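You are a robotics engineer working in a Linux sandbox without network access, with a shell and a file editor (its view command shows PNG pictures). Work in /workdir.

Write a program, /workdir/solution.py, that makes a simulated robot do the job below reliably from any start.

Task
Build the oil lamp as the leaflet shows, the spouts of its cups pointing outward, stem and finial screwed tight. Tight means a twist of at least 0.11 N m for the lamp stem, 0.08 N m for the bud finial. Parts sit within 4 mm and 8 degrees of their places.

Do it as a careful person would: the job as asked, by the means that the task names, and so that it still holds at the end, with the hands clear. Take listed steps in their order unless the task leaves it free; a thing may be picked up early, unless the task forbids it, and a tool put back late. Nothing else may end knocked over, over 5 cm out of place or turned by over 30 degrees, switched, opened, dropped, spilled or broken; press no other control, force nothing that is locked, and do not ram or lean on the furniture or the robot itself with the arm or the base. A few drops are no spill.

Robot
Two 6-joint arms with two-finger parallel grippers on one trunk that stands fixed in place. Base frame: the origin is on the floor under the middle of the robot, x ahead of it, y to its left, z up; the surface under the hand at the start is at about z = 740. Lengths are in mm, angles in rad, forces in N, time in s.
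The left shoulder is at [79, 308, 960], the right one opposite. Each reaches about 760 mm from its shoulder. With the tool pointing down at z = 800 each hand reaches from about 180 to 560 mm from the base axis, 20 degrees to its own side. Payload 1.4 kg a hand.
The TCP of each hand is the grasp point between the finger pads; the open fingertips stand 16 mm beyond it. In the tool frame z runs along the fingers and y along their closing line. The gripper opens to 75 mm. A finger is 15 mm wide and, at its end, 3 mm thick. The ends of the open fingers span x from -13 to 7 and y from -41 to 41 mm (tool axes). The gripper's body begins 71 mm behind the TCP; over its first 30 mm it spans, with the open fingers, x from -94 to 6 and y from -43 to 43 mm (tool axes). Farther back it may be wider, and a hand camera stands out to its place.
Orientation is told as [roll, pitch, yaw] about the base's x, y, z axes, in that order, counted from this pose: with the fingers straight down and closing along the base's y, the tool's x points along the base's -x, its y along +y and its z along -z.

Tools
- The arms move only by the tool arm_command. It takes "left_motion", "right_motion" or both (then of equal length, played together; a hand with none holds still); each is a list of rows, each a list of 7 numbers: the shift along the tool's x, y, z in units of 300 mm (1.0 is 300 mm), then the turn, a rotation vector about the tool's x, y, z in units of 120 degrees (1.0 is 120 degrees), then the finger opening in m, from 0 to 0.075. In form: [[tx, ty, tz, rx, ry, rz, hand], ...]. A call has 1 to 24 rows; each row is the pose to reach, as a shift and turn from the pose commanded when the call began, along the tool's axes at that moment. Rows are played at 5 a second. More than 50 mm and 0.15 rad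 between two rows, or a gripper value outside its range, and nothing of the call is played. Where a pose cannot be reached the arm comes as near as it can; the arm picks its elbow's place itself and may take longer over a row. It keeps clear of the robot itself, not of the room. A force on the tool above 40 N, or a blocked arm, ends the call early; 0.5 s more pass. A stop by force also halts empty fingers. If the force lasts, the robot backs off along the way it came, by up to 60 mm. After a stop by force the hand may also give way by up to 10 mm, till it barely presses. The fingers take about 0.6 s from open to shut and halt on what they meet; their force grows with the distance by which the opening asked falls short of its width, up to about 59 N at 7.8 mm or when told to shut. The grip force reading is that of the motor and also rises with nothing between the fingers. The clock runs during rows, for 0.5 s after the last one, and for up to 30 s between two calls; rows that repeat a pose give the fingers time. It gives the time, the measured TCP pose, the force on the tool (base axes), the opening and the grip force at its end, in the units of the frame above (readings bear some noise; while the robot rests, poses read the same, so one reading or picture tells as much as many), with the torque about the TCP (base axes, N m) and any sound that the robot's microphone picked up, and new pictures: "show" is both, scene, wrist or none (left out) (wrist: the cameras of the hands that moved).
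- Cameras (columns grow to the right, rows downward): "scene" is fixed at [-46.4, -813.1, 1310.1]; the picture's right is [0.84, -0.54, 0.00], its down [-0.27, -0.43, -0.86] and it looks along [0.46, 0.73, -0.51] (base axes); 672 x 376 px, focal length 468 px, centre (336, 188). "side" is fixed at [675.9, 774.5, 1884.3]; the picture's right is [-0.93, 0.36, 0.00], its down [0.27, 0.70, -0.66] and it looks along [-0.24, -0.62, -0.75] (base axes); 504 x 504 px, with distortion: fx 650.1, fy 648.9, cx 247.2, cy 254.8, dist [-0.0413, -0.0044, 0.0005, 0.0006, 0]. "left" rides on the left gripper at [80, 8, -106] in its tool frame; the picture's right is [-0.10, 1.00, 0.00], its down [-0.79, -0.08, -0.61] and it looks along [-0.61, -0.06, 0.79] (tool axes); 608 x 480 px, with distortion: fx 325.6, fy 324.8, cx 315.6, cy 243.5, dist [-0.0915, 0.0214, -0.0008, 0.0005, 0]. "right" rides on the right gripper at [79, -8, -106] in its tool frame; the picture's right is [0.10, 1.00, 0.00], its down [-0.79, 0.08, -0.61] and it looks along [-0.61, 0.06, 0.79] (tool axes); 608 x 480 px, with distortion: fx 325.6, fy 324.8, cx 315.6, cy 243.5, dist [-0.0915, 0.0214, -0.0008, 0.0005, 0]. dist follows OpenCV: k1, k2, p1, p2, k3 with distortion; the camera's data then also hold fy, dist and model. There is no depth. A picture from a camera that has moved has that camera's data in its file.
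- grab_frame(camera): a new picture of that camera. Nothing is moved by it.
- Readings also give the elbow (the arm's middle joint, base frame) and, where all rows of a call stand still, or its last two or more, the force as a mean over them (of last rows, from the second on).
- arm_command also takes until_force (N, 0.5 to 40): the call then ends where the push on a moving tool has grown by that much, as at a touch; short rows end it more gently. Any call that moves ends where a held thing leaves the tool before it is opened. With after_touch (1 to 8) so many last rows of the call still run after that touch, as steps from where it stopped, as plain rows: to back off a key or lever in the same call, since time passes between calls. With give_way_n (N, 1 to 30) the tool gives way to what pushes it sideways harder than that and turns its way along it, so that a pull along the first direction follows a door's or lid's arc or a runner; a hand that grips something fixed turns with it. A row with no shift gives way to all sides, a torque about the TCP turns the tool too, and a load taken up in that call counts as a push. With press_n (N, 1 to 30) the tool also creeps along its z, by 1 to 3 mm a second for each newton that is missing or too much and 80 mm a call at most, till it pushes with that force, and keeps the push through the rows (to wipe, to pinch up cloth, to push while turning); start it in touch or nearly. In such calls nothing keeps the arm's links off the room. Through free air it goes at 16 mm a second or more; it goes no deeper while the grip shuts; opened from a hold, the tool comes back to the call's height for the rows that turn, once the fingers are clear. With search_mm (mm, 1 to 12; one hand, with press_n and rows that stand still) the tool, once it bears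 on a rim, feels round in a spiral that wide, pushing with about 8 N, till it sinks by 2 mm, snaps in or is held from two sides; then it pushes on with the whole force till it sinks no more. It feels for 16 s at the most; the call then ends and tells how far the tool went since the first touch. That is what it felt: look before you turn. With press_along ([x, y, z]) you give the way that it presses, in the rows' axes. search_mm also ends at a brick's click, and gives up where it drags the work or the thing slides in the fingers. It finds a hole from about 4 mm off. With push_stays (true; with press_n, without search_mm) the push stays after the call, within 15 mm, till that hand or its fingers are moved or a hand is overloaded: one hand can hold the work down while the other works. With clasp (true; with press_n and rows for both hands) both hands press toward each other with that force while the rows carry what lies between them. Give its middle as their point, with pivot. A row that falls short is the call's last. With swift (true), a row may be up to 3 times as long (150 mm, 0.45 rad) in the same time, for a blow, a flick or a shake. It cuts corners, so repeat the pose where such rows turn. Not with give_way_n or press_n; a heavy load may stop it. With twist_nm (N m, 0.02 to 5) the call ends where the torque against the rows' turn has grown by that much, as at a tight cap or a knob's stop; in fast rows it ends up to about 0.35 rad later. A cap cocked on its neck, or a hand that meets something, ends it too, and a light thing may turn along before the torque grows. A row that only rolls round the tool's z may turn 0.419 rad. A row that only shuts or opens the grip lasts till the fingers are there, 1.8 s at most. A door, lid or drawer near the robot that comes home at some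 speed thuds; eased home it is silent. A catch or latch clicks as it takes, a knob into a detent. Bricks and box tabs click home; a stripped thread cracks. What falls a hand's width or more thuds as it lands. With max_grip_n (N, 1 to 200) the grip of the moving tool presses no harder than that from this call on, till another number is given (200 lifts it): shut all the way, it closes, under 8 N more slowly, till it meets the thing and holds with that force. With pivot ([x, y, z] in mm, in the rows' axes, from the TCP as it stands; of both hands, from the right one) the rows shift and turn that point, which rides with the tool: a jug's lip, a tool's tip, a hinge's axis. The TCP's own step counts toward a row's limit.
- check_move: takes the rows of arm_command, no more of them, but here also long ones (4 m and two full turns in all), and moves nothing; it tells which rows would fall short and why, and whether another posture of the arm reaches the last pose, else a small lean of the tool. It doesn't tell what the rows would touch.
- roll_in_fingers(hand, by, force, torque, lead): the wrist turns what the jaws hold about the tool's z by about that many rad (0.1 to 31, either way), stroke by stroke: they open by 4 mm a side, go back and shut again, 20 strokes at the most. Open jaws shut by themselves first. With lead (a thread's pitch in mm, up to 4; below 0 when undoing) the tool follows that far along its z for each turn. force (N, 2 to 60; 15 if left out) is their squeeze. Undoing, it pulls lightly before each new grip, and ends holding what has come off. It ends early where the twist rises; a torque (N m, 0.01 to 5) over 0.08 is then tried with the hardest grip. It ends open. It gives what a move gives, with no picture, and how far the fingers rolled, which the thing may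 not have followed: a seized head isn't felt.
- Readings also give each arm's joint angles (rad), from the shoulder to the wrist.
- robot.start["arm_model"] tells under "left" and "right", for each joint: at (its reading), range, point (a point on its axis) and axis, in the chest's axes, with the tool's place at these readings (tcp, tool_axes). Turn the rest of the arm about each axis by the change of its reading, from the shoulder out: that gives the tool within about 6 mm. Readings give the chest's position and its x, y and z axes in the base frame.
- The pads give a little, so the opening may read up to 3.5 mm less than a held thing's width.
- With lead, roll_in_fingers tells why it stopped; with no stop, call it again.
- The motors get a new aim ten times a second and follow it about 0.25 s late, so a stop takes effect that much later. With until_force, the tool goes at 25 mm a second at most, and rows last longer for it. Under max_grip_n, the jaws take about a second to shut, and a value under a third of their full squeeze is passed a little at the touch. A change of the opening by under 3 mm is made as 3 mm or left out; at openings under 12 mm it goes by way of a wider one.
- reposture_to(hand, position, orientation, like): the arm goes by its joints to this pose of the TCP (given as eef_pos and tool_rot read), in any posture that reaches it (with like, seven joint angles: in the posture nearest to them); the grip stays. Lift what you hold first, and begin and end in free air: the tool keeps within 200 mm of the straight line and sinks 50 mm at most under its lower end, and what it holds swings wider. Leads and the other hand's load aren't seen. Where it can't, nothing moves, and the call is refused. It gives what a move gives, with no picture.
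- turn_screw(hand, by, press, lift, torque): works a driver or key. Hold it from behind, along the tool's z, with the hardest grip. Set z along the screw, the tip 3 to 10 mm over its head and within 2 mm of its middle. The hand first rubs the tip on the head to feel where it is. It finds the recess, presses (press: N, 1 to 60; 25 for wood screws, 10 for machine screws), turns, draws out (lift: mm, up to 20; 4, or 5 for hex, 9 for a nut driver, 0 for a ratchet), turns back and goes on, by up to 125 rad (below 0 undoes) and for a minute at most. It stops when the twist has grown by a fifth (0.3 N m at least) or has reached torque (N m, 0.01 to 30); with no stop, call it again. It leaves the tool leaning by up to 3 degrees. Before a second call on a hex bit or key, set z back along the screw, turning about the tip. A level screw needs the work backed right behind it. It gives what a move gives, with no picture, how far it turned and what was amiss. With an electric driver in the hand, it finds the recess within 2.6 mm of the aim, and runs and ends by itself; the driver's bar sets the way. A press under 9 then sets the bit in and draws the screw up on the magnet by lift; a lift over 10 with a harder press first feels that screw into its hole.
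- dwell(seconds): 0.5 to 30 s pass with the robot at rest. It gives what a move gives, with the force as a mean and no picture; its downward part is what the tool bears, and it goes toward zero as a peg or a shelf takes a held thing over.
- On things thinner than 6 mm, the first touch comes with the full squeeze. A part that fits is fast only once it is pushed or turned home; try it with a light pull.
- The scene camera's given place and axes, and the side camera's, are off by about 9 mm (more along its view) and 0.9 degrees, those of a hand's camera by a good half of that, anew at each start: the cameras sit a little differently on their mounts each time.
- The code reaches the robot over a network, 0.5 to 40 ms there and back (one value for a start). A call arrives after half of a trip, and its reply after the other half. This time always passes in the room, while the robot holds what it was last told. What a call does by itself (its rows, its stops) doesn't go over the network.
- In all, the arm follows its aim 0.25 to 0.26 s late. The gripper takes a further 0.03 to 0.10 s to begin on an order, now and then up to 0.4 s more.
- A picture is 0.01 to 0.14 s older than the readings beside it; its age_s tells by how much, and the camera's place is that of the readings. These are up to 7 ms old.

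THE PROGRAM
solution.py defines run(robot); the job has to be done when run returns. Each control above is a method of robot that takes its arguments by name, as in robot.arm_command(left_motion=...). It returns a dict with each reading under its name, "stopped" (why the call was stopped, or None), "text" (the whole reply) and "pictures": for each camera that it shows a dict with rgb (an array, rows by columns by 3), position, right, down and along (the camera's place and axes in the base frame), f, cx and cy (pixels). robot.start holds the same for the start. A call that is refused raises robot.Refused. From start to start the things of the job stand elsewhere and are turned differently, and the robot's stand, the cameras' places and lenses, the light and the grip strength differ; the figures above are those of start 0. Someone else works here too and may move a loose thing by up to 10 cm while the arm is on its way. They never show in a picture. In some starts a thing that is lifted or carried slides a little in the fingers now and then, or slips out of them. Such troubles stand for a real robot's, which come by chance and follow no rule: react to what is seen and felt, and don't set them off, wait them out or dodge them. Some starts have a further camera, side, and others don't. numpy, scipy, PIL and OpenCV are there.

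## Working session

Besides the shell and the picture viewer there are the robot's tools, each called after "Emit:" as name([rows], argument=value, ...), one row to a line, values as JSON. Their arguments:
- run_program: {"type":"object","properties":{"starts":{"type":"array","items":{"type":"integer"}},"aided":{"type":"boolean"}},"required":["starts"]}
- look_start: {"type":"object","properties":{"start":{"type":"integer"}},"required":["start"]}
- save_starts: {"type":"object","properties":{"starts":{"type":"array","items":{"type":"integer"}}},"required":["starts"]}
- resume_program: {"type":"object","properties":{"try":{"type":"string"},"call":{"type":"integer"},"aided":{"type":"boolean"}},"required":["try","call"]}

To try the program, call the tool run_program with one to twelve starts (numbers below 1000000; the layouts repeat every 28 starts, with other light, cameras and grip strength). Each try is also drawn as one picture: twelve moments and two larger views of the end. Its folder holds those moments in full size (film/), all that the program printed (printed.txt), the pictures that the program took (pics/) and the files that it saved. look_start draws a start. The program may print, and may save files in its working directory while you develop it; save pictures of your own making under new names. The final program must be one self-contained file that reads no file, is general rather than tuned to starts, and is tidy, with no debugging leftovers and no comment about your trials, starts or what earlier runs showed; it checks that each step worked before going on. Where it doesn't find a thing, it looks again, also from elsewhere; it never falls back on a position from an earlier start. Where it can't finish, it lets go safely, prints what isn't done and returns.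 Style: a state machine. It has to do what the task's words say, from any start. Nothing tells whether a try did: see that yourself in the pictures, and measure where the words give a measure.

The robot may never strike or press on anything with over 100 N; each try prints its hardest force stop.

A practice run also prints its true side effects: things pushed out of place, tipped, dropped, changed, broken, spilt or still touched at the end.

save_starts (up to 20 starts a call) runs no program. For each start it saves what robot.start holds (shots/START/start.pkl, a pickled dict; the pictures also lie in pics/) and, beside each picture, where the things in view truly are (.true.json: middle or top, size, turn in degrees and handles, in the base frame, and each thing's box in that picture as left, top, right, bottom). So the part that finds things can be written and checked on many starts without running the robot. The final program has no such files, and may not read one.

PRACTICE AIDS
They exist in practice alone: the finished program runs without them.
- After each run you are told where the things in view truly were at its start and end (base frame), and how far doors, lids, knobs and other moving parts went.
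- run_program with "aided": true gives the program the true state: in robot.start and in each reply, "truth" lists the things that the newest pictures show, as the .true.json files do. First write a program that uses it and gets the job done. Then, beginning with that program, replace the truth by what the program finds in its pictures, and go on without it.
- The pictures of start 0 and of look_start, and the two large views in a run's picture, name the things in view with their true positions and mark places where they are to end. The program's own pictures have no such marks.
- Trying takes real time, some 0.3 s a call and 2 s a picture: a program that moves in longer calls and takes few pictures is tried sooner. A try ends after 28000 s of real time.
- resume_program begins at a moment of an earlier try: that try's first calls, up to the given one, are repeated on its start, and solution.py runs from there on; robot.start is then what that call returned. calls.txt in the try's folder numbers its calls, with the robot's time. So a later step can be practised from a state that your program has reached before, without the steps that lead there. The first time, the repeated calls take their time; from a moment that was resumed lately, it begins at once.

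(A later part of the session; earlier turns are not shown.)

Emit:
run_program(starts=[500,501,502,503,504,505,506,507])

```text
start 500: the program ran to its end; ended at 1443 s after 880 calls; force stops 0; side effects: none; picture: runs/065_start500/film.png
truly, at the start (base frame, mm): lamp arm middle [504.0, 284.0, 780.0], turned 0.0 degrees; oil cup middle [608.0, -106.0, 762.0], turned -3.0 degrees; lamp arm middle [504.0, 242.0, 780.0], turned 0.0 degrees; oil cup middle [339.0, 3.0, 762.0], turned -67.0 degrees; lamp arm middle [504.0, 200.0, 780.0], turned 0.0 degrees; oil cup middle [310.0, -397.0, 762.0], turned -2.0 degrees; lamp arm middle [504.0, 158.0, 780.0], turned 0.0 degrees; oil cup middle [485.0, -228.0, 762.0], turned 49.0 degrees; lamp arm middle [504.0, 116.0, 780.0], turned 0.0 degrees; oil cup middle [402.0, -442.0, 753.0], turned 24.0 degrees; locking collar middle [393.0, 249.0, 757.0], turned 99.0 degrees; top dish middle [571.0, -406.0, 761.0], turned 126.0 degrees; lamp stem middle [450.0, -158.0, 761.0], turned 49.0 degrees; bud finial middle [349.0, -220.0, 760.0], turned -172.0 degrees; red pill case middle [380.0, 575.0, 749.0], turned 90.0 degrees; oil lamp base middle [475.0, -50.0, 805.0], turned -90.0 degrees
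truly, at the end (base frame, mm): lamp arm middle [341.0, 37.0, 821.0], turned 135.0 degrees; oil cup middle [427.0, 82.0, 844.0], turned 63.0 degrees; lamp arm middle [330.0, -32.0, 821.0], turned -153.0 degrees; oil cup middle [296.0, -49.0, 844.0], turned -153.0 degrees; lamp arm middle [392.0, -63.0, 821.0], turned -81.0 degrees; oil cup middle [478.0, -20.0, 844.0], turned -9.0 degrees; lamp arm middle [410.0, 48.0, 821.0], turned 63.0 degrees; oil cup middle [314.0, 64.0, 844.0], turned 135.0 degrees; lamp arm middle [441.0, -14.0, 821.0], turned -9.0 degrees; oil cup middle [398.0, -100.0, 844.0], turned -81.0 degrees; locking collar middle [383.0, -5.0, 844.0], turned -95.0 degrees; top dish middle [382.0, -4.0, 920.0], turned 172.0 degrees; lamp stem middle [383.0, -5.0, 897.0], turned -129.0 degrees; bud finial middle [383.0, -5.0, 954.0], turned 140.0 degrees; brown mailer right front ear middle [346.0, 725.0, 741.0], turned to -0.0 degrees (shut 90.0, open 0.0); brown mailer right outer wall middle [430.0, 718.0, 741.0], turned to -0.0 degrees (shut 90.0, open 0.0)
truly, parts that move: brown mailer right front ear turns from 90 (shut) to 0 (open) degrees: -0 at the start, -0 to -0 on the way, -0 at the end; brown mailer right outer wall turns from 90 (shut) to 0 (open) degrees: -0 at the start, -0 to -0 on the way, -0 at the end; brown mailer right inner wall turns from 90 (shut) to 0 (open) degrees: 0 at the start, 0 to 0 on the way, 0 at the end
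pick: stopped in row 6 (right hand): the held thing left the tool; the commanded pose is now the measured one
the finial has fallen
The lamp is built.

start 501: the program ran to its end; ended at 1337 s after 890 calls; force stops 0; side effects: none; picture: runs/065_start501/film.png
truly, at the start (base frame, mm): lamp arm middle [454.0, 234.0, 780.0], turned 0.0 degrees; oil cup middle [364.0, -376.0, 762.0], turned -49.0 degrees; lamp arm middle [454.0, 192.0, 780.0], turned 0.0 degrees; oil cup middle [469.0, -271.0, 762.0], turned -140.0 degrees; lamp arm middle [454.0, 150.0, 780.0], turned 0.0 degrees; oil cup middle [416.0, -461.0, 762.0], turned -1.0 degrees; lamp arm middle [454.0, 108.0, 780.0], turned 0.0 degrees; oil cup middle [267.0, -104.0, 762.0], turned -122.0 degrees; lamp arm middle [454.0, 66.0, 780.0], turned 0.0 degrees; oil cup middle [277.0, -486.0, 753.0], turned -91.0 degrees; locking collar middle [294.0, 92.0, 757.0], turned -147.0 degrees; top dish middle [519.0, -485.0, 757.0], turned 54.0 degrees; lamp stem middle [335.0, -255.0, 760.0], turned 126.0 degrees; bud finial middle [249.0, -197.0, 758.0], turned -173.0 degrees; red pill case middle [330.0, 525.0, 749.0], turned 90.0 degrees; oil lamp base middle [425.0, -100.0, 805.0], turned -90.0 degrees
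truly, at the end (base frame, mm): lamp arm middle [369.0, -74.0, 821.0], turned -24.0 degrees; oil cup middle [305.0, -147.0, 844.0], turned -96.0 degrees; lamp arm middle [353.0, -6.0, 821.0], turned 48.0 degrees; oil cup middle [220.0, -71.0, 844.0], turned -167.0 degrees; lamp arm middle [257.0, -63.0, 821.0], turned -168.0 degrees; oil cup middle [265.0, 33.0, 844.0], turned 120.0 degrees; lamp arm middle [309.0, -109.0, 821.0], turned -96.0 degrees; oil cup middle [403.0, -89.0, 844.0], turned -24.0 degrees; lamp arm middle [284.0, 0.0, 821.0], turned 120.0 degrees; oil cup middle [378.0, 22.0, 844.0], turned 49.0 degrees; locking collar middle [314.0, -51.0, 844.0], turned 134.0 degrees; top dish middle [314.0, -51.0, 920.0], turned -78.0 degrees; lamp stem middle [314.0, -50.0, 897.0], turned 139.0 degrees; bud finial middle [314.0, -50.0, 954.0], turned 81.0 degrees; red pill case middle [330.0, 525.0, 749.0], turned 90.0 degrees; brown mailer right front ear middle [296.0, 675.0, 741.0], turned to -0.0 degrees (shut 90.0, open 0.0)
truly, parts that move: brown mailer right front ear turns from 90 (shut) to 0 (open) degrees: -0 at the start, -0 to -0 on the way, -0 at the end
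plan: no hand can take the dish as it lies
The lamp is built.

start 502: the program ran to its end; ended at 1482 s after 946 calls; force stops 0; side effects: none; picture: runs/065_start502/film.png
truly, at the start (base frame, mm): lamp arm middle [554.0, 334.0, 780.0], turned 0.0 degrees; oil cup middle [704.0, -191.0, 756.0], turned -89.0 degrees; lamp arm middle [554.0, 292.0, 780.0], turned 0.0 degrees; oil cup middle [374.0, 42.0, 762.0], turned 145.0 degrees; lamp arm middle [554.0, 250.0, 780.0], turned 0.0 degrees; oil cup middle [635.0, -97.0, 762.0], turned 17.0 degrees; lamp arm middle [554.0, 208.0, 780.0], turned 0.0 degrees; oil cup middle [416.0, -389.0, 753.0], turned 22.0 degrees; lamp arm middle [554.0, 166.0, 780.0], turned 0.0 degrees; oil cup middle [686.0, -355.0, 758.0], turned -149.0 degrees; locking collar middle [468.0, 181.0, 757.0], turned 87.0 degrees; top dish middle [509.0, -155.0, 761.0], turned 34.0 degrees; lamp stem middle [379.0, 172.0, 760.0], turned 54.0 degrees; bud finial middle [497.0, -253.0, 760.0], turned 168.0 degrees; oil lamp base middle [525.0, 0.0, 805.0], turned -90.0 degrees; red felt board middle [515.0, 0.0, 762.0], turned -90.0 degrees
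truly, at the end (base frame, mm): lamp arm middle [432.0, 100.0, 821.0], turned 75.0 degrees; oil cup middle [442.0, 136.0, 844.0], turned 73.0 degrees; lamp arm middle [475.0, 46.0, 821.0], turned 3.0 degrees; oil cup middle [335.0, 97.0, 844.0], turned 146.0 degrees; lamp arm middle [370.0, 6.0, 821.0], turned -141.0 degrees; oil cup middle [513.0, 47.0, 844.0], turned 3.0 degrees; lamp arm middle [437.0, -12.0, 821.0], turned -69.0 degrees; oil cup middle [451.0, -48.0, 844.0], turned -70.0 degrees; lamp arm middle [367.0, 76.0, 821.0], turned 147.0 degrees; oil cup middle [341.0, -17.0, 844.0], turned -142.0 degrees; locking collar middle [417.0, 43.0, 844.0], turned 28.0 degrees; top dish middle [416.0, 43.0, 920.0], turned 70.0 degrees; lamp stem middle [416.0, 43.0, 897.0], turned 47.0 degrees; bud finial middle [416.0, 43.0, 954.0], turned 112.0 degrees; red pill case middle [430.0, 625.0, 749.0], turned 90.0 degrees; brass paperweight middle [520.0, 625.0, 748.0], turned 100.0 degrees
truly, parts that move: brown mailer right front ear turns from 90 (shut) to 0 (open) degrees: -0 at the start, -0 to -0 on the way, -0 at the end
The lamp is built.

start 503: the program ran to its end; ended at 1313 s after 831 calls; force stops 0; side effects: none; picture: runs/065_start503/film.png
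truly, at the start (base frame, mm): lamp arm middle [404.0, 384.0, 780.0], turned 0.0 degrees; oil cup middle [328.0, -65.0, 762.0], turned 114.0 degrees; lamp arm middle [404.0, 342.0, 780.0], turned 0.0 degrees; oil cup middle [386.0, -342.0, 753.0], turned 20.0 degrees; lamp arm middle [404.0, 300.0, 780.0], turned 0.0 degrees; oil cup middle [240.0, -226.0, 762.0], turned -63.0 degrees; lamp arm middle [404.0, 258.0, 780.0], turned 0.0 degrees; oil cup middle [501.0, 87.0, 762.0], turned 64.0 degrees; lamp arm middle [404.0, 216.0, 780.0], turned 0.0 degrees; oil cup middle [246.0, -39.0, 762.0], turned -84.0 degrees; locking collar middle [239.0, 289.0, 757.0], turned 126.0 degrees; top dish middle [434.0, -201.0, 761.0], turned -169.0 degrees; lamp stem middle [236.0, 43.0, 761.0], turned 129.0 degrees; bud finial middle [416.0, -38.0, 760.0], turned -150.0 degrees; oil lamp base middle [375.0, 50.0, 805.0], turned -90.0 degrees; red felt board middle [365.0, 50.0, 762.0], turned -90.0 degrees
truly, at the end (base frame, mm): lamp arm middle [328.0, 89.0, 821.0], turned 141.0 degrees; oil cup middle [470.0, 47.0, 844.0], turned -3.0 degrees; lamp arm middle [389.0, -6.0, 821.0], turned -75.0 degrees; oil cup middle [399.0, -42.0, 844.0], turned -75.0 degrees; lamp arm middle [432.0, 48.0, 821.0], turned -3.0 degrees; oil cup middle [298.0, 113.0, 844.0], turned 141.0 degrees; lamp arm middle [324.0, 19.0, 821.0], turned -147.0 degrees; oil cup middle [292.0, -1.0, 844.0], turned -147.0 degrees; lamp arm middle [395.0, 107.0, 821.0], turned 69.0 degrees; oil cup middle [408.0, 142.0, 844.0], turned 69.0 degrees; locking collar middle [374.0, 52.0, 844.0], turned 154.0 degrees; top dish middle [374.0, 52.0, 920.0], turned 145.0 degrees; lamp stem middle [373.0,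 51.0, 897.0], turned -132.0 degrees; bud finial middle [373.0, 51.0, 954.0], turned 45.0 degrees; brass paperweight middle [370.0, 675.0, 748.0], turned 100.0 degrees; green trinket case middle [470.0, 710.0, 748.0], turned -96.0 degrees
The lamp is built.

start 504: the program ran to its end; ended at 1338 s after 823 calls; force stops 0; side effects: none; picture: runs/065_start504/film.png
truly, at the start (base frame, mm): lamp arm middle [404.0, 234.0, 780.0], turned 0.0 degrees; oil cup middle [233.0, -79.0, 762.0], turned -35.0 degrees; lamp arm middle [404.0, 192.0, 780.0], turned 0.0 degrees; oil cup middle [538.0, -293.0, 754.0], turned 128.0 degrees; lamp arm middle [404.0, 150.0, 780.0], turned 0.0 degrees; oil cup middle [286.0, -332.0, 762.0], turned -45.0 degrees; lamp arm middle [404.0, 108.0, 780.0], turned 0.0 degrees; oil cup middle [263.0, -208.0, 762.0], turned 173.0 degrees; lamp arm middle [404.0, 66.0, 780.0], turned 0.0 degrees; oil cup middle [391.0, -331.0, 762.0], turned 112.0 degrees; locking collar middle [301.0, 123.0, 757.0], turned 175.0 degrees; top dish middle [453.0, -438.0, 761.0], turned -117.0 degrees; lamp stem middle [521.0, -118.0, 758.0], turned -89.0 degrees; bud finial middle [349.0, -474.0, 758.0], turned -115.0 degrees; red pill case middle [280.0, 525.0, 749.0], turned 90.0 degrees; brass paperweight middle [370.0, 525.0, 748.0], turned 100.0 degrees
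truly, at the end (base frame, mm): lamp arm middle [366.0, -39.0, 821.0], turned 98.0 degrees; oil cup middle [361.0, -1.0, 844.0], turned 98.0 degrees; lamp arm middle [317.0, -87.0, 821.0], turned 170.0 degrees; oil cup middle [441.0, -167.0, 844.0], turned -46.0 degrees; lamp arm middle [428.0, -72.0, 821.0], turned 26.0 degrees; oil cup middle [329.0, -183.0, 844.0], turned -118.0 degrees; lamp arm middle [347.0, -149.0, 821.0], turned -118.0 degrees; oil cup middle [279.0, -80.0, 844.0], turned 170.0 degrees; lamp arm middle [416.0, -140.0, 821.0], turned -46.0 degrees; oil cup middle [462.0, -55.0, 844.0], turned 26.0 degrees; locking collar middle [374.0, -97.0, 844.0], turned 139.0 degrees; top dish middle [374.0, -98.0, 920.0], turned -85.0 degrees; lamp stem middle [375.0, -97.0, 897.0], turned 118.0 degrees; bud finial middle [375.0, -97.0, 954.0], turned 85.0 degrees; red pill case middle [280.0, 525.0, 749.0], turned 90.0 degrees; brown mailer right inner wall middle [330.0, 603.0, 741.0], turned to 0.0 degrees (shut 90.0, open 0.0)
truly, parts that move: brown mailer right inner wall turns from 90 (shut) to 0 (open) degrees: 0 at the start, 0 to 0 on the way, 0 at the end
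The lamp is built.

start 505: the program ran to its end; ended at 1374 s after 889 calls; force stops 0; side effects: none; picture: runs/065_start505/film.png
truly, at the start (base frame, mm): lamp arm middle [504.0, 384.0, 780.0], turned 0.0 degrees; oil cup middle [590.0, -65.0, 762.0], turned 84.0 degrees; lamp arm middle [504.0, 342.0, 780.0], turned 0.0 degrees; oil cup middle [435.0, -62.0, 762.0], turned -88.0 degrees; lamp arm middle [504.0, 300.0, 780.0], turned 0.0 degrees; oil cup middle [449.0, -242.0, 762.0], turned -124.0 degrees; lamp arm middle [504.0, 258.0, 780.0], turned 0.0 degrees; oil cup middle [379.0, -139.0, 762.0], turned 116.0 degrees; lamp arm middle [504.0, 216.0, 780.0], turned 0.0 degrees; oil cup middle [387.0, -345.0, 753.0], turned -177.0 degrees; locking collar middle [589.0, 149.0, 757.0], turned -25.0 degrees; top dish middle [607.0, -264.0, 761.0], turned 177.0 degrees; lamp stem middle [706.0, 324.0, 752.0], turned 33.0 degrees; bud finial middle [364.0, 85.0, 760.0], turned 112.0 degrees; red pill case middle [380.0, 675.0, 749.0], turned 90.0 degrees; brass paperweight middle [470.0, 675.0, 748.0], turned 100.0 degrees
truly, at the end (base frame, mm): lamp arm middle [427.0, 75.0, 821.0], turned 10.0 degrees; oil cup middle [464.0, 82.0, 844.0], turned 11.0 degrees; lamp arm middle [328.0, 22.0, 821.0], turned -134.0 degrees; oil cup middle [382.0, 160.0, 844.0], turned 81.0 degrees; lamp arm middle [397.0, 12.0, 821.0], turned -62.0 degrees; oil cup middle [282.0, 107.0, 844.0], turned 154.0 degrees; lamp arm middle [316.0, 90.0, 821.0], turned 154.0 degrees; oil cup middle [302.0, -5.0, 844.0], turned -134.0 degrees; lamp arm middle [377.0, 123.0, 821.0], turned 82.0 degrees; oil cup middle [415.0, -21.0, 844.0], turned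 -62.0 degrees; locking collar middle [369.0, 64.0, 844.0], turned -54.0 degrees; top dish middle [368.0, 64.0, 920.0], turned 177.0 degrees; lamp stem middle [369.0, 64.0, 897.0], turned 29.0 degrees; bud finial middle [369.0, 64.0, 954.0], turned 25.0 degrees; red pill case middle [380.0, 675.0, 749.0], turned 90.0 degrees; brass paperweight middle [470.0, 675.0, 748.0], turned 100.0 degrees
The lamp is built.

start 506: the program ran to its end; ended at 1270 s after 796 calls; force stops 0; side effects: none; picture: runs/065_start506/film.png
truly, at the start (base frame, mm): lamp arm middle [454.0, 334.0, 780.0], turned 0.0 degrees; oil cup middle [270.0, -129.0, 762.0], turned 12.0 degrees; lamp arm middle [454.0, 292.0, 780.0], turned 0.0 degrees; oil cup middle [283.0, -387.0, 753.0], turned -146.0 degrees; lamp arm middle [454.0, 250.0, 780.0], turned 0.0 degrees; oil cup middle [502.0, -251.0, 762.0], turned 6.0 degrees; lamp arm middle [454.0, 208.0, 780.0], turned 0.0 degrees; oil cup middle [280.0, 55.0, 762.0], turned 37.0 degrees; lamp arm middle [454.0, 166.0, 780.0], turned 0.0 degrees; oil cup middle [499.0, -154.0, 762.0], turned -102.0 degrees; locking collar middle [580.0, 107.0, 756.0], turned -139.0 degrees; top dish middle [537.0, -363.0, 761.0], turned 11.0 degrees; lamp stem middle [544.0, 204.0, 761.0], turned 82.0 degrees; bud finial middle [406.0, -159.0, 760.0], turned 78.0 degrees; oil lamp base middle [425.0, 0.0, 805.0], turned -90.0 degrees; red pill case middle [330.0, 625.0, 749.0], turned 90.0 degrees
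truly, at the end (base frame, mm): lamp arm middle [385.0, -40.0, 821.0], turned -129.0 degrees; oil cup middle [474.0, -75.0, 844.0], turned -57.0 degrees; lamp arm middle [367.0, 28.0, 821.0], turned 159.0 degrees; oil cup middle [331.0, 41.0, 844.0], turned 159.0 degrees; lamp arm middle [454.0, -43.0, 821.0], turned -57.0 degrees; oil cup middle [361.0, -69.0, 844.0], turned -129.0 degrees; lamp arm middle [479.0, 21.0, 821.0], turned 15.0 degrees; oil cup middle [515.0, 31.0, 844.0], turned 15.0 degrees; lamp arm middle [425.0, 65.0, 821.0], turned 87.0 degrees; oil cup middle [427.0, 103.0, 844.0], turned 87.0 degrees; locking collar middle [422.0, 6.0, 844.0], turned 135.0 degrees; top dish middle [421.0, 6.0, 920.0], turned -1.0 degrees; lamp stem middle [422.0, 6.0, 897.0], turned -117.0 degrees; bud finial middle [422.0, 6.0, 954.0], turned 116.0 degrees; red pill case middle [330.0, 625.0, 749.0], turned 90.0 degrees; brass paperweight middle [420.0, 625.0, 748.0], turned 100.0 degrees
truly, parts that move: brown mailer right inner wall turns from 90 (shut) to 0 (open) degrees: 0 at the start, 0 to 0 on the way, 0 at the end
The lamp is built.

start 507: the program ran to its end; ended at 1387 s after 854 calls; force stops 0; side effects: none; picture: runs/065_start507/film.png
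truly, at the start (base frame, mm): lamp arm middle [504.0, 384.0, 780.0], turned 0.0 degrees; oil cup middle [395.0, 185.0, 762.0], turned 12.0 degrees; lamp arm middle [504.0, 342.0, 780.0], turned 0.0 degrees; oil cup middle [375.0, -347.0, 753.0], turned -82.0 degrees; lamp arm middle [504.0, 300.0, 780.0], turned 0.0 degrees; oil cup middle [655.0, -85.0, 757.0], turned -94.0 degrees; lamp arm middle [504.0, 258.0, 780.0], turned 0.0 degrees; oil cup middle [602.0, 47.0, 762.0], turned -31.0 degrees; lamp arm middle [504.0, 216.0, 780.0], turned 0.0 degrees; oil cup middle [436.0, -147.0, 762.0], turned 164.0 degrees; locking collar middle [650.0, 152.0, 753.0], turned -104.0 degrees; top dish middle [484.0, -344.0, 755.0], turned -65.0 degrees; lamp stem middle [319.0, 27.0, 760.0], turned -14.0 degrees; bud finial middle [500.0, -166.0, 760.0], turned -139.0 degrees; oil lamp base middle [475.0, 50.0, 805.0], turned -90.0 degrees; red felt board middle [465.0, 50.0, 762.0], turned -90.0 degrees
truly, at the end (base frame, mm): lamp arm middle [390.0, -13.0, 821.0], turned -73.0 degrees; oil cup middle [405.0, 135.0, 844.0], turned 70.0 degrees; lamp arm middle [324.0, 10.0, 821.0], turned -145.0 degrees; oil cup middle [400.0, -49.0, 844.0], turned -74.0 degrees; lamp arm middle [432.0, 42.0, 821.0], turned -1.0 degrees; oil cup middle [296.0, 102.0, 844.0], turned 142.0 degrees; lamp arm middle [392.0, 99.0, 821.0], turned 71.0 degrees; oil cup middle [470.0, 41.0, 844.0], turned -1.0 degrees; lamp arm middle [326.0, 79.0, 821.0], turned 143.0 degrees; oil cup middle [293.0, -12.0, 844.0], turned -145.0 degrees; locking collar middle [373.0, 43.0, 844.0], turned -151.0 degrees; top dish middle [372.0, 44.0, 920.0], turned 54.0 degrees; lamp stem middle [373.0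, 43.0, 897.0], turned -94.0 degrees; bud finial middle [373.0, 43.0, 954.0], turned 126.0 degrees; red pill case middle [380.0, 675.0, 749.0], turned 90.0 degrees; brass paperweight middle [470.0, 675.0, 748.0], turned 100.0 degrees
The lamp is built.
```

View /workdir/runs/065_start500/film.png

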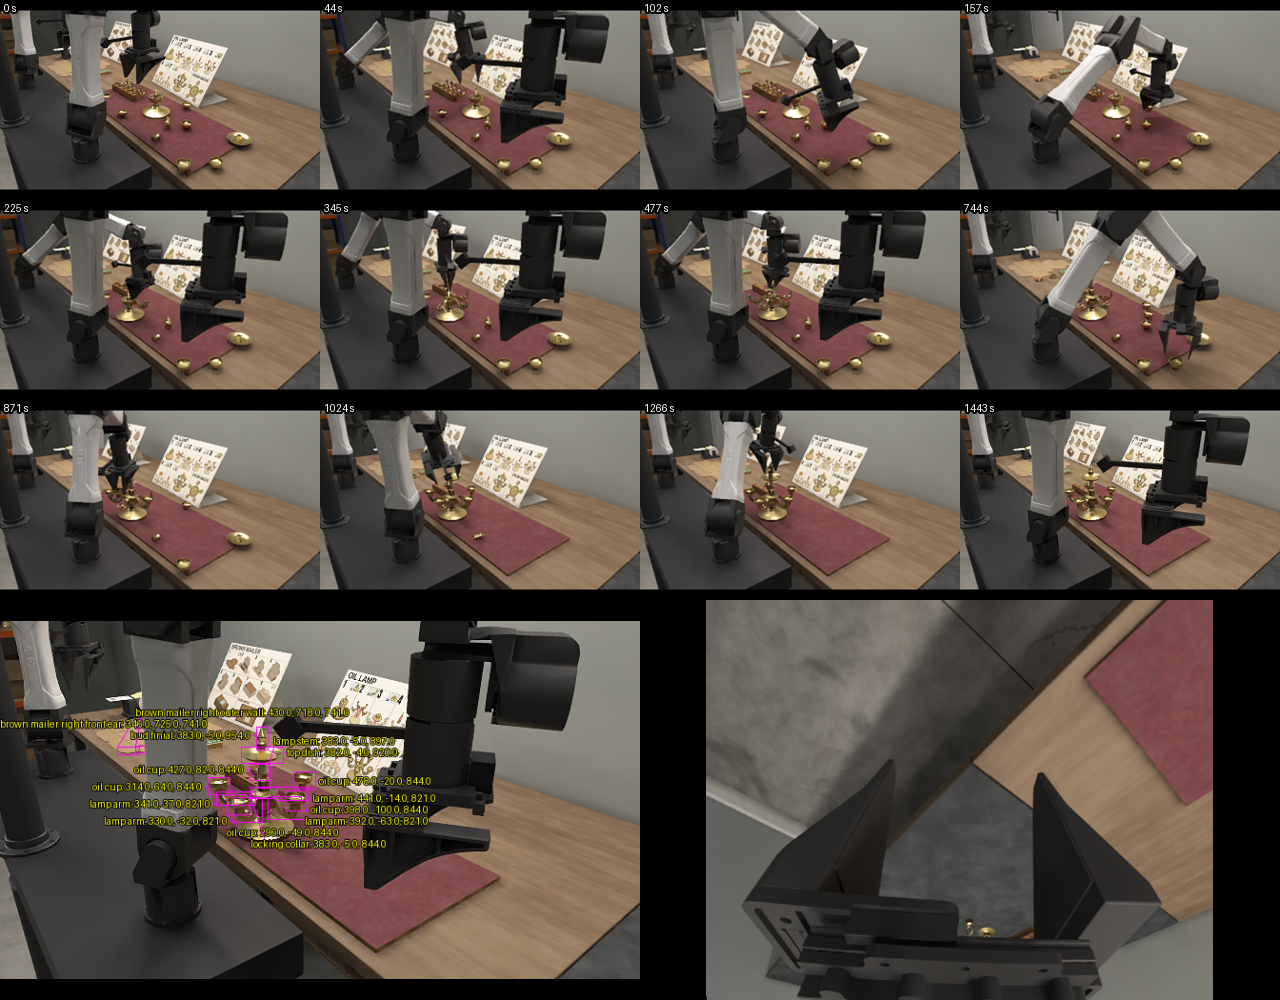

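```bash
cd /workdir && cp solution.py tmp/final_v1.py
ls runs/065_start500 runs/065_start500/film | head -40; du -sh runs; df -h /workdir | tail -1
```

```text
runs/065_start500:
calls.txt
film
film.png
pics
printed.txt
solution.py

runs/065_start500/film:
00_0s.png
01_44s.png
02_102s.png
03_157s.png
04_225s.png
05_345s.png
06_477s.png
07_744s.png
08_871s.png
09_1024s.png
10_1266s.png
11_1443s.png
24G	runs
/dev/vda        252G   25G   57G  31% /
```

```bash
cd /workdir && python - <<'E'
from PIL import Image
im=Image.open('runs/065_start500/film.png')
a=im.crop((880,860,1080,990)).resize((1000,650),Image.LANCZOS); a.save('tmp/a.png')
E
ls runs/065_start500/pics | tail -5; tail -5 runs/065_start500/calls.txt | cut -c1-300
```

```text
936_right.png
938_right.json
938_right.png
939_right.json
939_right.png
876 1430.6 s grab_frame
877 1435.5 s arm_command
878 1435.7 s grab_frame
879 1435.9 s grab_frame
880 1443.2 s arm_command
```

View /workdir/tmp/a.png

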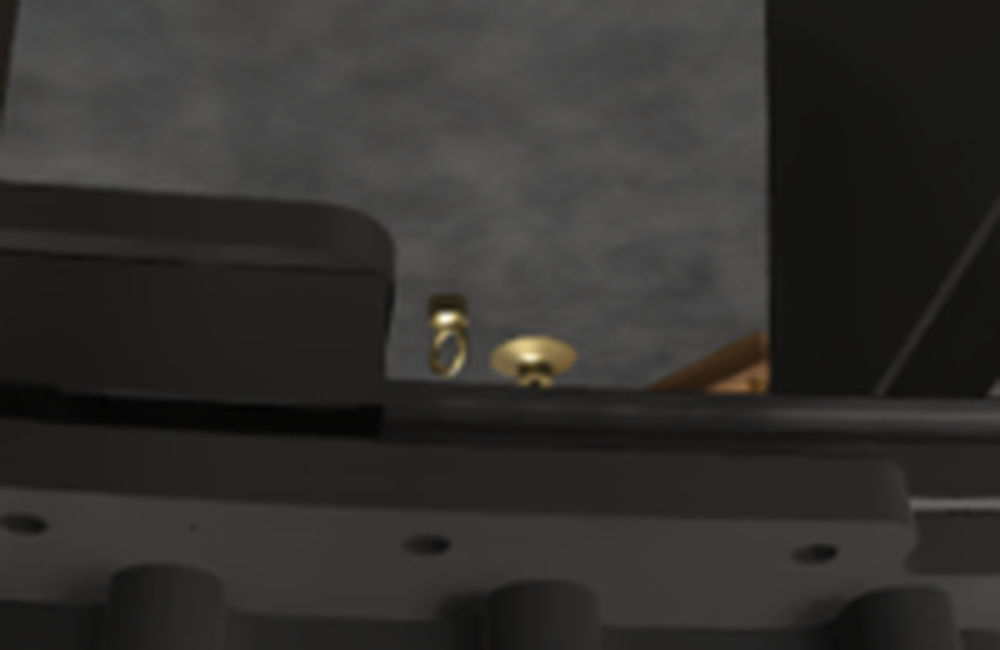

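Emit:
run_program(starts=[508,509,510,511,512,513,514,515])

```text
start 508: the program ran to its end; ended at 1384 s after 850 calls; force stops 0; side effects: none; picture: runs/066_start508/film.png
truly, at the start (base frame, mm): lamp arm middle [504.0, 284.0, 780.0], turned 0.0 degrees; oil cup middle [317.0, -340.0, 762.0], turned 87.0 degrees; lamp arm middle [504.0, 242.0, 780.0], turned 0.0 degrees; oil cup middle [527.0, -443.0, 753.0], turned -17.0 degrees; lamp arm middle [504.0, 200.0, 780.0], turned 0.0 degrees; oil cup middle [330.0, -441.0, 753.0], turned -22.0 degrees; lamp arm middle [504.0, 158.0, 780.0], turned 0.0 degrees; oil cup middle [616.0, -227.0, 762.0], turned 173.0 degrees; lamp arm middle [504.0, 116.0, 780.0], turned 0.0 degrees; oil cup middle [452.0, -222.0, 762.0], turned -77.0 degrees; locking collar middle [614.0, -20.0, 757.0], turned -4.0 degrees; top dish middle [462.0, -312.0, 761.0], turned 169.0 degrees; lamp stem middle [385.0, 24.0, 761.0], turned 52.0 degrees; bud finial middle [595.0, 90.0, 760.0], turned -66.0 degrees; red pill case middle [380.0, 575.0, 749.0], turned 90.0 degrees; oil lamp base middle [475.0, -50.0, 805.0], turned -90.0 degrees
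truly, at the end (base frame, mm): lamp arm middle [326.0, 34.0, 821.0], turned 140.0 degrees; oil cup middle [289.0, -55.0, 844.0], turned -146.0 degrees; lamp arm middle [321.0, -35.0, 821.0], turned -148.0 degrees; oil cup middle [468.0, -10.0, 844.0], turned -4.0 degrees; lamp arm middle [393.0, 51.0, 821.0], turned 68.0 degrees; oil cup middle [297.0, 58.0, 844.0], turned 140.0 degrees; lamp arm middle [430.0, -8.0, 821.0], turned -4.0 degrees; oil cup middle [407.0, 86.0, 844.0], turned 68.0 degrees; lamp arm middle [386.0, -61.0, 821.0], turned -76.0 degrees; oil cup middle [395.0, -98.0, 844.0], turned -76.0 degrees; locking collar middle [372.0, -4.0, 844.0], turned 20.0 degrees; top dish middle [371.0, -3.0, 920.0], turned 152.0 degrees; lamp stem middle [371.0, -4.0, 897.0], turned 36.0 degrees; bud finial middle [371.0, -4.0, 954.0], turned -127.0 degrees; red pill case middle [380.0, 575.0, 749.0], turned 90.0 degrees; brown mailer right front ear middle [346.0, 725.0, 741.0], turned to -0.0 degrees (shut 90.0, open 0.0)
truly, parts that move: brown mailer right front ear turns from 90 (shut) to 0 (open) degrees: -0 at the start, -0 to -0 on the way, -0 at the end
pick: the finial is not where it was
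The lamp is built.

start 509: the program ran to its end; ended at 1430 s after 918 calls; force stops 0; side effects: none; picture: runs/066_start509/film.png
truly, at the start (base frame, mm): lamp arm middle [554.0, 234.0, 780.0], turned 0.0 degrees; oil cup middle [468.0, -495.0, 753.0], turned 175.0 degrees; lamp arm middle [554.0, 192.0, 780.0], turned 0.0 degrees; oil cup middle [658.0, -259.0, 762.0], turned 45.0 degrees; lamp arm middle [554.0, 150.0, 780.0], turned 0.0 degrees; oil cup middle [542.0, -437.0, 762.0], turned -168.0 degrees; lamp arm middle [554.0, 108.0, 780.0], turned 0.0 degrees; oil cup middle [559.0, -208.0, 762.0], turned 131.0 degrees; lamp arm middle [554.0, 66.0, 780.0], turned 0.0 degrees; oil cup middle [557.0, -295.0, 762.0], turned 124.0 degrees; locking collar middle [435.0, 197.0, 757.0], turned 163.0 degrees; top dish middle [661.0, -88.0, 761.0], turned -168.0 degrees; lamp stem middle [464.0, -236.0, 760.0], turned 47.0 degrees; bud finial middle [386.0, -483.0, 753.0], turned -29.0 degrees; oil lamp base middle [525.0, -100.0, 805.0], turned -90.0 degrees; red pill case middle [430.0, 525.0, 749.0], turned 90.0 degrees
truly, at the end (base frame, mm): lamp arm middle [391.0, -103.0, 821.0], turned -121.0 degrees; oil cup middle [412.0, 45.0, 844.0], turned 95.0 degrees; lamp arm middle [460.0, -96.0, 821.0], turned -49.0 degrees; oil cup middle [510.0, -13.0, 844.0], turned 23.0 degrees; lamp arm middle [416.0, 7.0, 821.0], turned 95.0 degrees; oil cup middle [372.0, -135.0, 844.0], turned -121.0 degrees; lamp arm middle [476.0, -28.0, 821.0], turned 23.0 degrees; oil cup middle [485.0, -125.0, 844.0], turned -49.0 degrees; lamp arm middle [364.0, -39.0, 821.0], turned 167.0 degrees; oil cup middle [327.0, -30.0, 844.0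], turned 167.0 degrees; locking collar middle [421.0, -52.0, 844.0], turned 169.0 degrees; top dish middle [421.0, -52.0, 920.0], turned -165.0 degrees; lamp stem middle [421.0, -52.0, 897.0], turned -163.0 degrees; bud finial middle [421.0, -52.0, 954.0], turned 140.0 degrees; red pill case middle [430.0, 525.0, 749.0], turned 90.0 degrees; brown mailer right front ear middle [396.0, 675.0, 741.0], turned to -0.0 degrees (shut 90.0, open 0.0)
truly, parts that move: brown mailer right front ear turns from 90 (shut) to 0 (open) degrees: -0 at the start, -0 to -0 on the way, -0 at the end
pick: the collar is not where it was
The lamp is built.

start 510: the program ran to its end; ended at 1538 s after 1064 calls; force stops 0; side effects: none; picture: runs/066_start510/film.png
truly, at the start (base frame, mm): lamp arm middle [554.0, 434.0, 780.0], turned 0.0 degrees; oil cup middle [489.0, -187.0, 762.0], turned 12.0 degrees; lamp arm middle [554.0, 392.0, 780.0], turned 0.0 degrees; oil cup middle [364.0, -151.0, 762.0], turned -19.0 degrees; lamp arm middle [554.0, 350.0, 780.0], turned 0.0 degrees; oil cup middle [606.0, -42.0, 762.0], turned -67.0 degrees; lamp arm middle [554.0, 308.0, 780.0], turned 0.0 degrees; oil cup middle [408.0, 106.0, 762.0], turned 175.0 degrees; lamp arm middle [554.0, 266.0, 780.0], turned 0.0 degrees; oil cup middle [653.0, 66.0, 762.0], turned 76.0 degrees; locking collar middle [465.0, 351.0, 757.0], turned 95.0 degrees; top dish middle [616.0, -155.0, 761.0], turned -126.0 degrees; lamp stem middle [387.0, 407.0, 761.0], turned 176.0 degrees; bud finial middle [390.0, 28.0, 760.0], turned -53.0 degrees; oil lamp base middle [525.0, 100.0, 805.0], turned -90.0 degrees; red felt board middle [515.0, 100.0, 762.0], turned -90.0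 degrees
truly, at the end (base frame, mm): lamp arm middle [450.0, 36.0, 821.0], turned -69.0 degrees; oil cup middle [353.0, 30.0, 844.0], turned -141.0 degrees; lamp arm middle [488.0, 94.0, 821.0], turned 3.0 degrees; oil cup middle [348.0, 144.0, 844.0], turned 147.0 degrees; lamp arm middle [383.0, 54.0, 821.0], turned -141.0 degrees; oil cup middle [463.0, 1.0, 844.0], turned -69.0 degrees; lamp arm middle [445.0, 148.0, 821.0], turned 75.0 degrees; oil cup middle [455.0, 185.0, 844.0], turned 74.0 degrees; lamp arm middle [380.0, 123.0, 821.0], turned 147.0 degrees; oil cup middle [526.0, 96.0, 844.0], turned 3.0 degrees; locking collar middle [430.0, 90.0, 844.0], turned -93.0 degrees; top dish middle [429.0, 92.0, 920.0], turned -54.0 degrees; lamp stem middle [429.0, 91.0, 897.0], turned -134.0 degrees; bud finial middle [429.0, 91.0, 954.0], turned -46.0 degrees; red pill case middle [430.0, 725.0, 749.0], turned 90.0 degrees
pick: the collar is not where it was
pick: something keeps the fingers from the cup
The lamp is built.

start 511: the program ran to its end; ended at 1602 s after 942 calls; force stops 0; side effects: none; picture: runs/066_start511/film.png
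truly, at the start (base frame, mm): lamp arm middle [454.0, 334.0, 780.0], turned 0.0 degrees; oil cup middle [424.0, -111.0, 762.0], turned -179.0 degrees; lamp arm middle [454.0, 292.0, 780.0], turned 0.0 degrees; oil cup middle [306.0, 4.0, 762.0], turned 115.0 degrees; lamp arm middle [454.0, 250.0, 780.0], turned 0.0 degrees; oil cup middle [320.0, -194.0, 762.0], turned 16.0 degrees; lamp arm middle [454.0, 208.0, 780.0], turned 0.0 degrees; oil cup middle [595.0, -175.0, 757.0], turned -98.0 degrees; lamp arm middle [454.0, 166.0, 780.0], turned 0.0 degrees; oil cup middle [384.0, -314.0, 762.0], turned -172.0 degrees; locking collar middle [593.0, 129.0, 753.0], turned -69.0 degrees; top dish middle [552.0, -333.0, 761.0], turned 17.0 degrees; lamp stem middle [303.0, 243.0, 760.0], turned 103.0 degrees; bud finial middle [522.0, 116.0, 760.0], turned -98.0 degrees; oil lamp base middle [425.0, 0.0, 805.0], turned -90.0 degrees; red felt board middle [415.0, 0.0, 762.0], turned -90.0 degrees
truly, at the end (base frame, mm): lamp arm middle [298.0, 59.0, 821.0], turned 153.0 degrees; oil cup middle [394.0, -54.0, 844.0], turned -63.0 degrees; lamp arm middle [409.0, 42.0, 821.0], turned 9.0 degrees; oil cup middle [365.0, 128.0, 844.0], turned 81.0 degrees; lamp arm middle [309.0, -10.0, 821.0], turned -135.0 degrees; oil cup middle [282.0, -37.0, 844.0], turned -135.0 degrees; lamp arm middle [377.0, -20.0, 821.0], turned -63.0 degrees; oil cup middle [446.0, 48.0, 844.0], turned 10.0 degrees; lamp arm middle [360.0, 91.0, 821.0], turned 81.0 degrees; oil cup middle [264.0, 76.0, 844.0], turned 153.0 degrees; locking collar middle [350.0, 33.0, 844.0], turned -163.0 degrees; top dish middle [350.0, 33.0, 920.0], turned 150.0 degrees; lamp stem middle [350.0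, 32.0, 897.0], turned 28.0 degrees; bud finial middle [350.0, 32.0, 954.0], turned 7.0 degrees
pick: the cup is not where it was
pick: the fingers missed the cup
The lamp is built.

start 512: the program ran to its end; ended at 1648 s after 1048 calls; force stops 0; side effects: none; picture: runs/066_start512/film.png
truly, at the start (base frame, mm): lamp arm middle [454.0, 384.0, 780.0], turned 0.0 degrees; oil cup middle [316.0, 83.0, 762.0], turned -99.0 degrees; lamp arm middle [454.0, 342.0, 780.0], turned 0.0 degrees; oil cup middle [299.0, -69.0, 762.0], turned 44.0 degrees; lamp arm middle [454.0, 300.0, 780.0], turned 0.0 degrees; oil cup middle [541.0, -258.0, 762.0], turned 148.0 degrees; lamp arm middle [454.0, 258.0, 780.0], turned 0.0 degrees; oil cup middle [599.0, -153.0, 753.0], turned 67.0 degrees; lamp arm middle [454.0, 216.0, 780.0], turned 0.0 degrees; oil cup middle [273.0, 12.0, 762.0], turned -1.0 degrees; locking collar middle [537.0, 116.0, 757.0], turned 49.0 degrees; top dish middle [424.0, -137.0, 761.0], turned -73.0 degrees; lamp stem middle [303.0, 254.0, 760.0], turned 168.0 degrees; bud finial middle [536.0, -338.0, 751.0], turned 169.0 degrees; oil lamp base middle [425.0, 50.0, 805.0], turned -90.0 degrees; red felt board middle [415.0, 50.0, 762.0], turned -90.0 degrees
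truly, at the end (base frame, mm): lamp arm middle [377.0, 16.0, 821.0], turned -144.0 degrees; oil cup middle [346.0, -6.0, 844.0], turned -145.0 degrees; lamp arm middle [484.0, 50.0, 821.0], turned 0.0 degrees; oil cup middle [522.0, 50.0, 844.0], turned 0.0 degrees; lamp arm middle [443.0, -6.0, 821.0], turned -72.0 degrees; oil cup middle [454.0, -42.0, 844.0], turned -73.0 degrees; lamp arm middle [444.0, 106.0, 821.0], turned 72.0 degrees; oil cup middle [347.0, 108.0, 844.0], turned 144.0 degrees; lamp arm middle [377.0, 85.0, 821.0], turned 144.0 degrees; oil cup middle [456.0, 142.0, 844.0], turned 71.0 degrees; locking collar middle [424.0, 50.0, 844.0], turned 35.0 degrees; top dish middle [425.0, 51.0, 920.0], turned -71.0 degrees; lamp stem middle [425.0, 50.0, 897.0], turned 25.0 degrees; bud finial middle [425.0, 50.0, 954.0], turned -59.0 degrees; red pill case middle [330.0, 675.0, 749.0], turned 90.0 degrees; brass paperweight middle [420.0, 675.0, 748.0], turned 100.0 degrees
pick: the finial is not where it was
recover: stopped in row 2 (left hand): the arm was blocked (arm near the robot's body); the commanded pose is now the measured one
The lamp is built.

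start 513: the program ran to its end; ended at 1387 s after 916 calls; force stops 0; side effects: none; picture: runs/066_start513/film.png
truly, at the start (base frame, mm): lamp arm middle [404.0, 334.0, 780.0], turned 0.0 degrees; oil cup middle [566.0, -27.0, 753.0], turned -39.0 degrees; lamp arm middle [404.0, 292.0, 780.0], turned 0.0 degrees; oil cup middle [545.0, -204.0, 753.0], turned -99.0 degrees; lamp arm middle [404.0, 250.0, 780.0], turned 0.0 degrees; oil cup middle [230.0, -381.0, 753.0], turned 169.0 degrees; lamp arm middle [404.0, 208.0, 780.0], turned 0.0 degrees; oil cup middle [480.0, -120.0, 762.0], turned -122.0 degrees; lamp arm middle [404.0, 166.0, 780.0], turned 0.0 degrees; oil cup middle [349.0, -343.0, 762.0], turned 66.0 degrees; locking collar middle [502.0, 332.0, 757.0], turned -5.0 degrees; top dish middle [485.0, -300.0, 761.0], turned -94.0 degrees; lamp stem middle [477.0, -19.0, 761.0], turned 39.0 degrees; bud finial middle [262.0, -237.0, 760.0], turned -106.0 degrees; oil lamp base middle [375.0, 0.0, 805.0], turned -90.0 degrees; red felt board middle [365.0, 0.0, 762.0], turned -90.0 degrees
truly, at the end (base frame, mm): lamp arm middle [340.0, 40.0, 821.0], turned 136.0 degrees; oil cup middle [479.0, -14.0, 844.0], turned -8.0 degrees; lamp arm middle [331.0, -29.0, 821.0], turned -152.0 degrees; oil cup middle [400.0, -96.0, 844.0], turned -80.0 degrees; lamp arm middle [394.0, -59.0, 821.0], turned -80.0 degrees; oil cup middle [425.0, 86.0, 844.0], turned 64.0 degrees; lamp arm middle [409.0, 52.0, 821.0], turned 64.0 degrees; oil cup middle [298.0, -48.0, 844.0], turned -152.0 degrees; lamp arm middle [442.0, -9.0, 821.0], turned -8.0 degrees; oil cup middle [313.0, 66.0, 844.0], turned 136.0 degrees; locking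 collar middle [383.0, -1.0, 844.0], turned -136.0 degrees; top dish middle [382.0, -1.0, 920.0], turned -111.0 degrees; lamp stem middle [383.0, -1.0, 897.0], turned 25.0 degrees; bud finial middle [383.0, -1.0, 954.0], turned 107.0 degrees; red pill case middle [280.0, 625.0, 749.0], turned 90.0 degrees; brass paperweight middle [370.0, 625.0, 748.0], turned 100.0 degrees
The lamp is built.

start 514: the program ran to its end; ended at 1366 s after 824 calls; force stops 0; side effects: none; picture: runs/066_start514/film.png
truly, at the start (base frame, mm): lamp arm middle [504.0, 284.0, 780.0], turned 0.0 degrees; oil cup middle [313.0, -19.0, 762.0], turned -145.0 degrees; lamp arm middle [504.0, 242.0, 780.0], turned 0.0 degrees; oil cup middle [321.0, -148.0, 762.0], turned -23.0 degrees; lamp arm middle [504.0, 200.0, 780.0], turned 0.0 degrees; oil cup middle [432.0, -166.0, 762.0], turned -129.0 degrees; lamp arm middle [504.0, 158.0, 780.0], turned 0.0 degrees; oil cup middle [641.0, -137.0, 753.0], turned -152.0 degrees; lamp arm middle [504.0, 116.0, 780.0], turned 0.0 degrees; oil cup middle [359.0, -331.0, 762.0], turned 126.0 degrees; locking collar middle [329.0, 92.0, 757.0], turned -2.0 degrees; top dish middle [581.0, -300.0, 761.0], turned -97.0 degrees; lamp stem middle [424.0, 214.0, 761.0], turned 82.0 degrees; bud finial middle [623.0, -33.0, 760.0], turned 94.0 degrees; red pill case middle [380.0, 575.0, 749.0], turned 90.0 degrees; oil lamp base middle [475.0, -50.0, 805.0], turned -90.0 degrees
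truly, at the end (base frame, mm): lamp arm middle [394.0, -87.0, 821.0], turned -76.0 degrees; oil cup middle [297.0, -82.0, 844.0], turned -147.0 degrees; lamp arm middle [401.0, 25.0, 821.0], turned 68.0 degrees; oil cup middle [403.0, -124.0, 844.0], turned -76.0 degrees; lamp arm middle [329.0, -62.0, 821.0], turned -148.0 degrees; oil cup middle [476.0, -37.0, 844.0], turned -4.0 degrees; lamp arm middle [334.0, 7.0, 821.0], turned 140.0 degrees; oil cup middle [415.0, 60.0, 844.0], turned 68.0 degrees; lamp arm middle [438.0, -34.0, 821.0], turned -4.0 degrees; oil cup middle [304.0, 31.0, 844.0], turned 141.0 degrees; locking collar middle [379.0, -31.0, 844.0], turned -68.0 degrees; top dish middle [379.0, -31.0, 920.0], turned -130.0 degrees; lamp stem middle [379.0, -30.0, 897.0], turned 29.0 degrees; bud finial middle [379.0, -30.0, 954.0], turned 119.0 degrees; red pill case middle [380.0, 575.0, 749.0], turned 90.0 degrees; brown mailer right inner wall middle [430.0, 653.0, 741.0], turned to 0.0 degrees (shut 90.0, open 0.0)
truly, parts that move: brown mailer right front ear turns from 90 (shut) to 0 (open) degrees: -0 at the start, -0 to -0 on the way, -0 at the end; brown mailer right inner wall turns from 90 (shut) to 0 (open) degrees: 0 at the start, 0 to 0 on the way, 0 at the end
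pick: the stem is not where it was
The lamp is built.

start 515: the program ran to its end; ended at 1385 s after 916 calls; force stops 0; side effects: none; picture: runs/066_start515/film.png
truly, at the start (base frame, mm): lamp arm middle [454.0, 284.0, 780.0], turned 0.0 degrees; oil cup middle [312.0, 4.0, 762.0], turned 0.0 degrees; lamp arm middle [454.0, 242.0, 780.0], turned 0.0 degrees; oil cup middle [304.0, -88.0, 762.0], turned -53.0 degrees; lamp arm middle [454.0, 200.0, 780.0], turned 0.0 degrees; oil cup middle [403.0, -172.0, 762.0], turned -65.0 degrees; lamp arm middle [454.0, 158.0, 780.0], turned 0.0 degrees; oil cup middle [305.0, -182.0, 762.0], turned 59.0 degrees; lamp arm middle [454.0, 116.0, 780.0], turned 0.0 degrees; oil cup middle [388.0, -434.0, 753.0], turned 76.0 degrees; locking collar middle [544.0, 207.0, 757.0], turned -165.0 degrees; top dish middle [541.0, -380.0, 761.0], turned 20.0 degrees; lamp stem middle [498.0, 61.0, 760.0], turned 52.0 degrees; bud finial middle [620.0, -17.0, 751.0], turned -134.0 degrees; red pill case middle [330.0, 575.0, 749.0], turned 90.0 degrees; oil lamp base middle [425.0, -50.0, 805.0], turned -90.0 degrees
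truly, at the end (base frame, mm): lamp arm middle [373.0, 44.0, 821.0], turned 44.0 degrees; oil cup middle [416.0, -43.0, 844.0], turned -27.0 degrees; lamp arm middle [320.0, -56.0, 821.0], turned -100.0 degrees; oil cup middle [313.0, -93.0, 844.0], turned -100.0 degrees; lamp arm middle [304.0, 56.0, 821.0], turned 116.0 degrees; oil cup middle [287.0, 90.0, 844.0], turned 116.0 degrees; lamp arm middle [272.0, -6.0, 821.0], turned -172.0 degrees; oil cup middle [400.0, 70.0, 844.0], turned 44.0 degrees; lamp arm middle [383.0, -25.0, 821.0], turned -28.0 degrees; oil cup middle [234.0, -11.0, 844.0], turned -172.0 degrees; locking collar middle [330.0, 3.0, 844.0], turned 63.0 degrees; top dish middle [330.0, 3.0, 920.0], turned 32.0 degrees; lamp stem middle [330.0, 3.0, 897.0], turned 119.0 degrees; bud finial middle [330.0, 3.0, 954.0], turned 165.0 degrees; red pill case middle [330.0, 575.0, 749.0], turned 90.0 degrees; brass paperweight middle [420.0, 575.0, 748.0], turned 100.0 degrees
truly, parts that move: brown mailer right front ear turns from 90 (shut) to 0 (open) degrees: -0 at the start, -0 to -0 on the way, -0 at the end
The lamp is built.
```

```bash
cd /workdir && cat runs/066_start512/printed.txt; grep -vn "arm_command$\|grab_frame$" runs/066_start512/calls.txt | cut -c1-220 | head -40; ls runs/066_start512/pics | wc -l; ls runs/066_start512
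```

```text
pick: the finial is not where it was
recover: stopped in row 2 (left hand): the arm was blocked (arm near the robot's body); the commanded pose is now the measured one
The lamp is built.
1:1 0.8 s reposture_to
3:3 3.4 s reposture_to
593:593 881.0 s reposture_to
689:689 1008.6 s reposture_to
849:849 1217.5 s reposture_to
866:866 1244.6 s reposture_to
959:959 1418.3 s reposture_to
1041:1041 1630.3 s reposture_to
624
calls.txt
film
film.png
pics
printed.txt
solution.py
```

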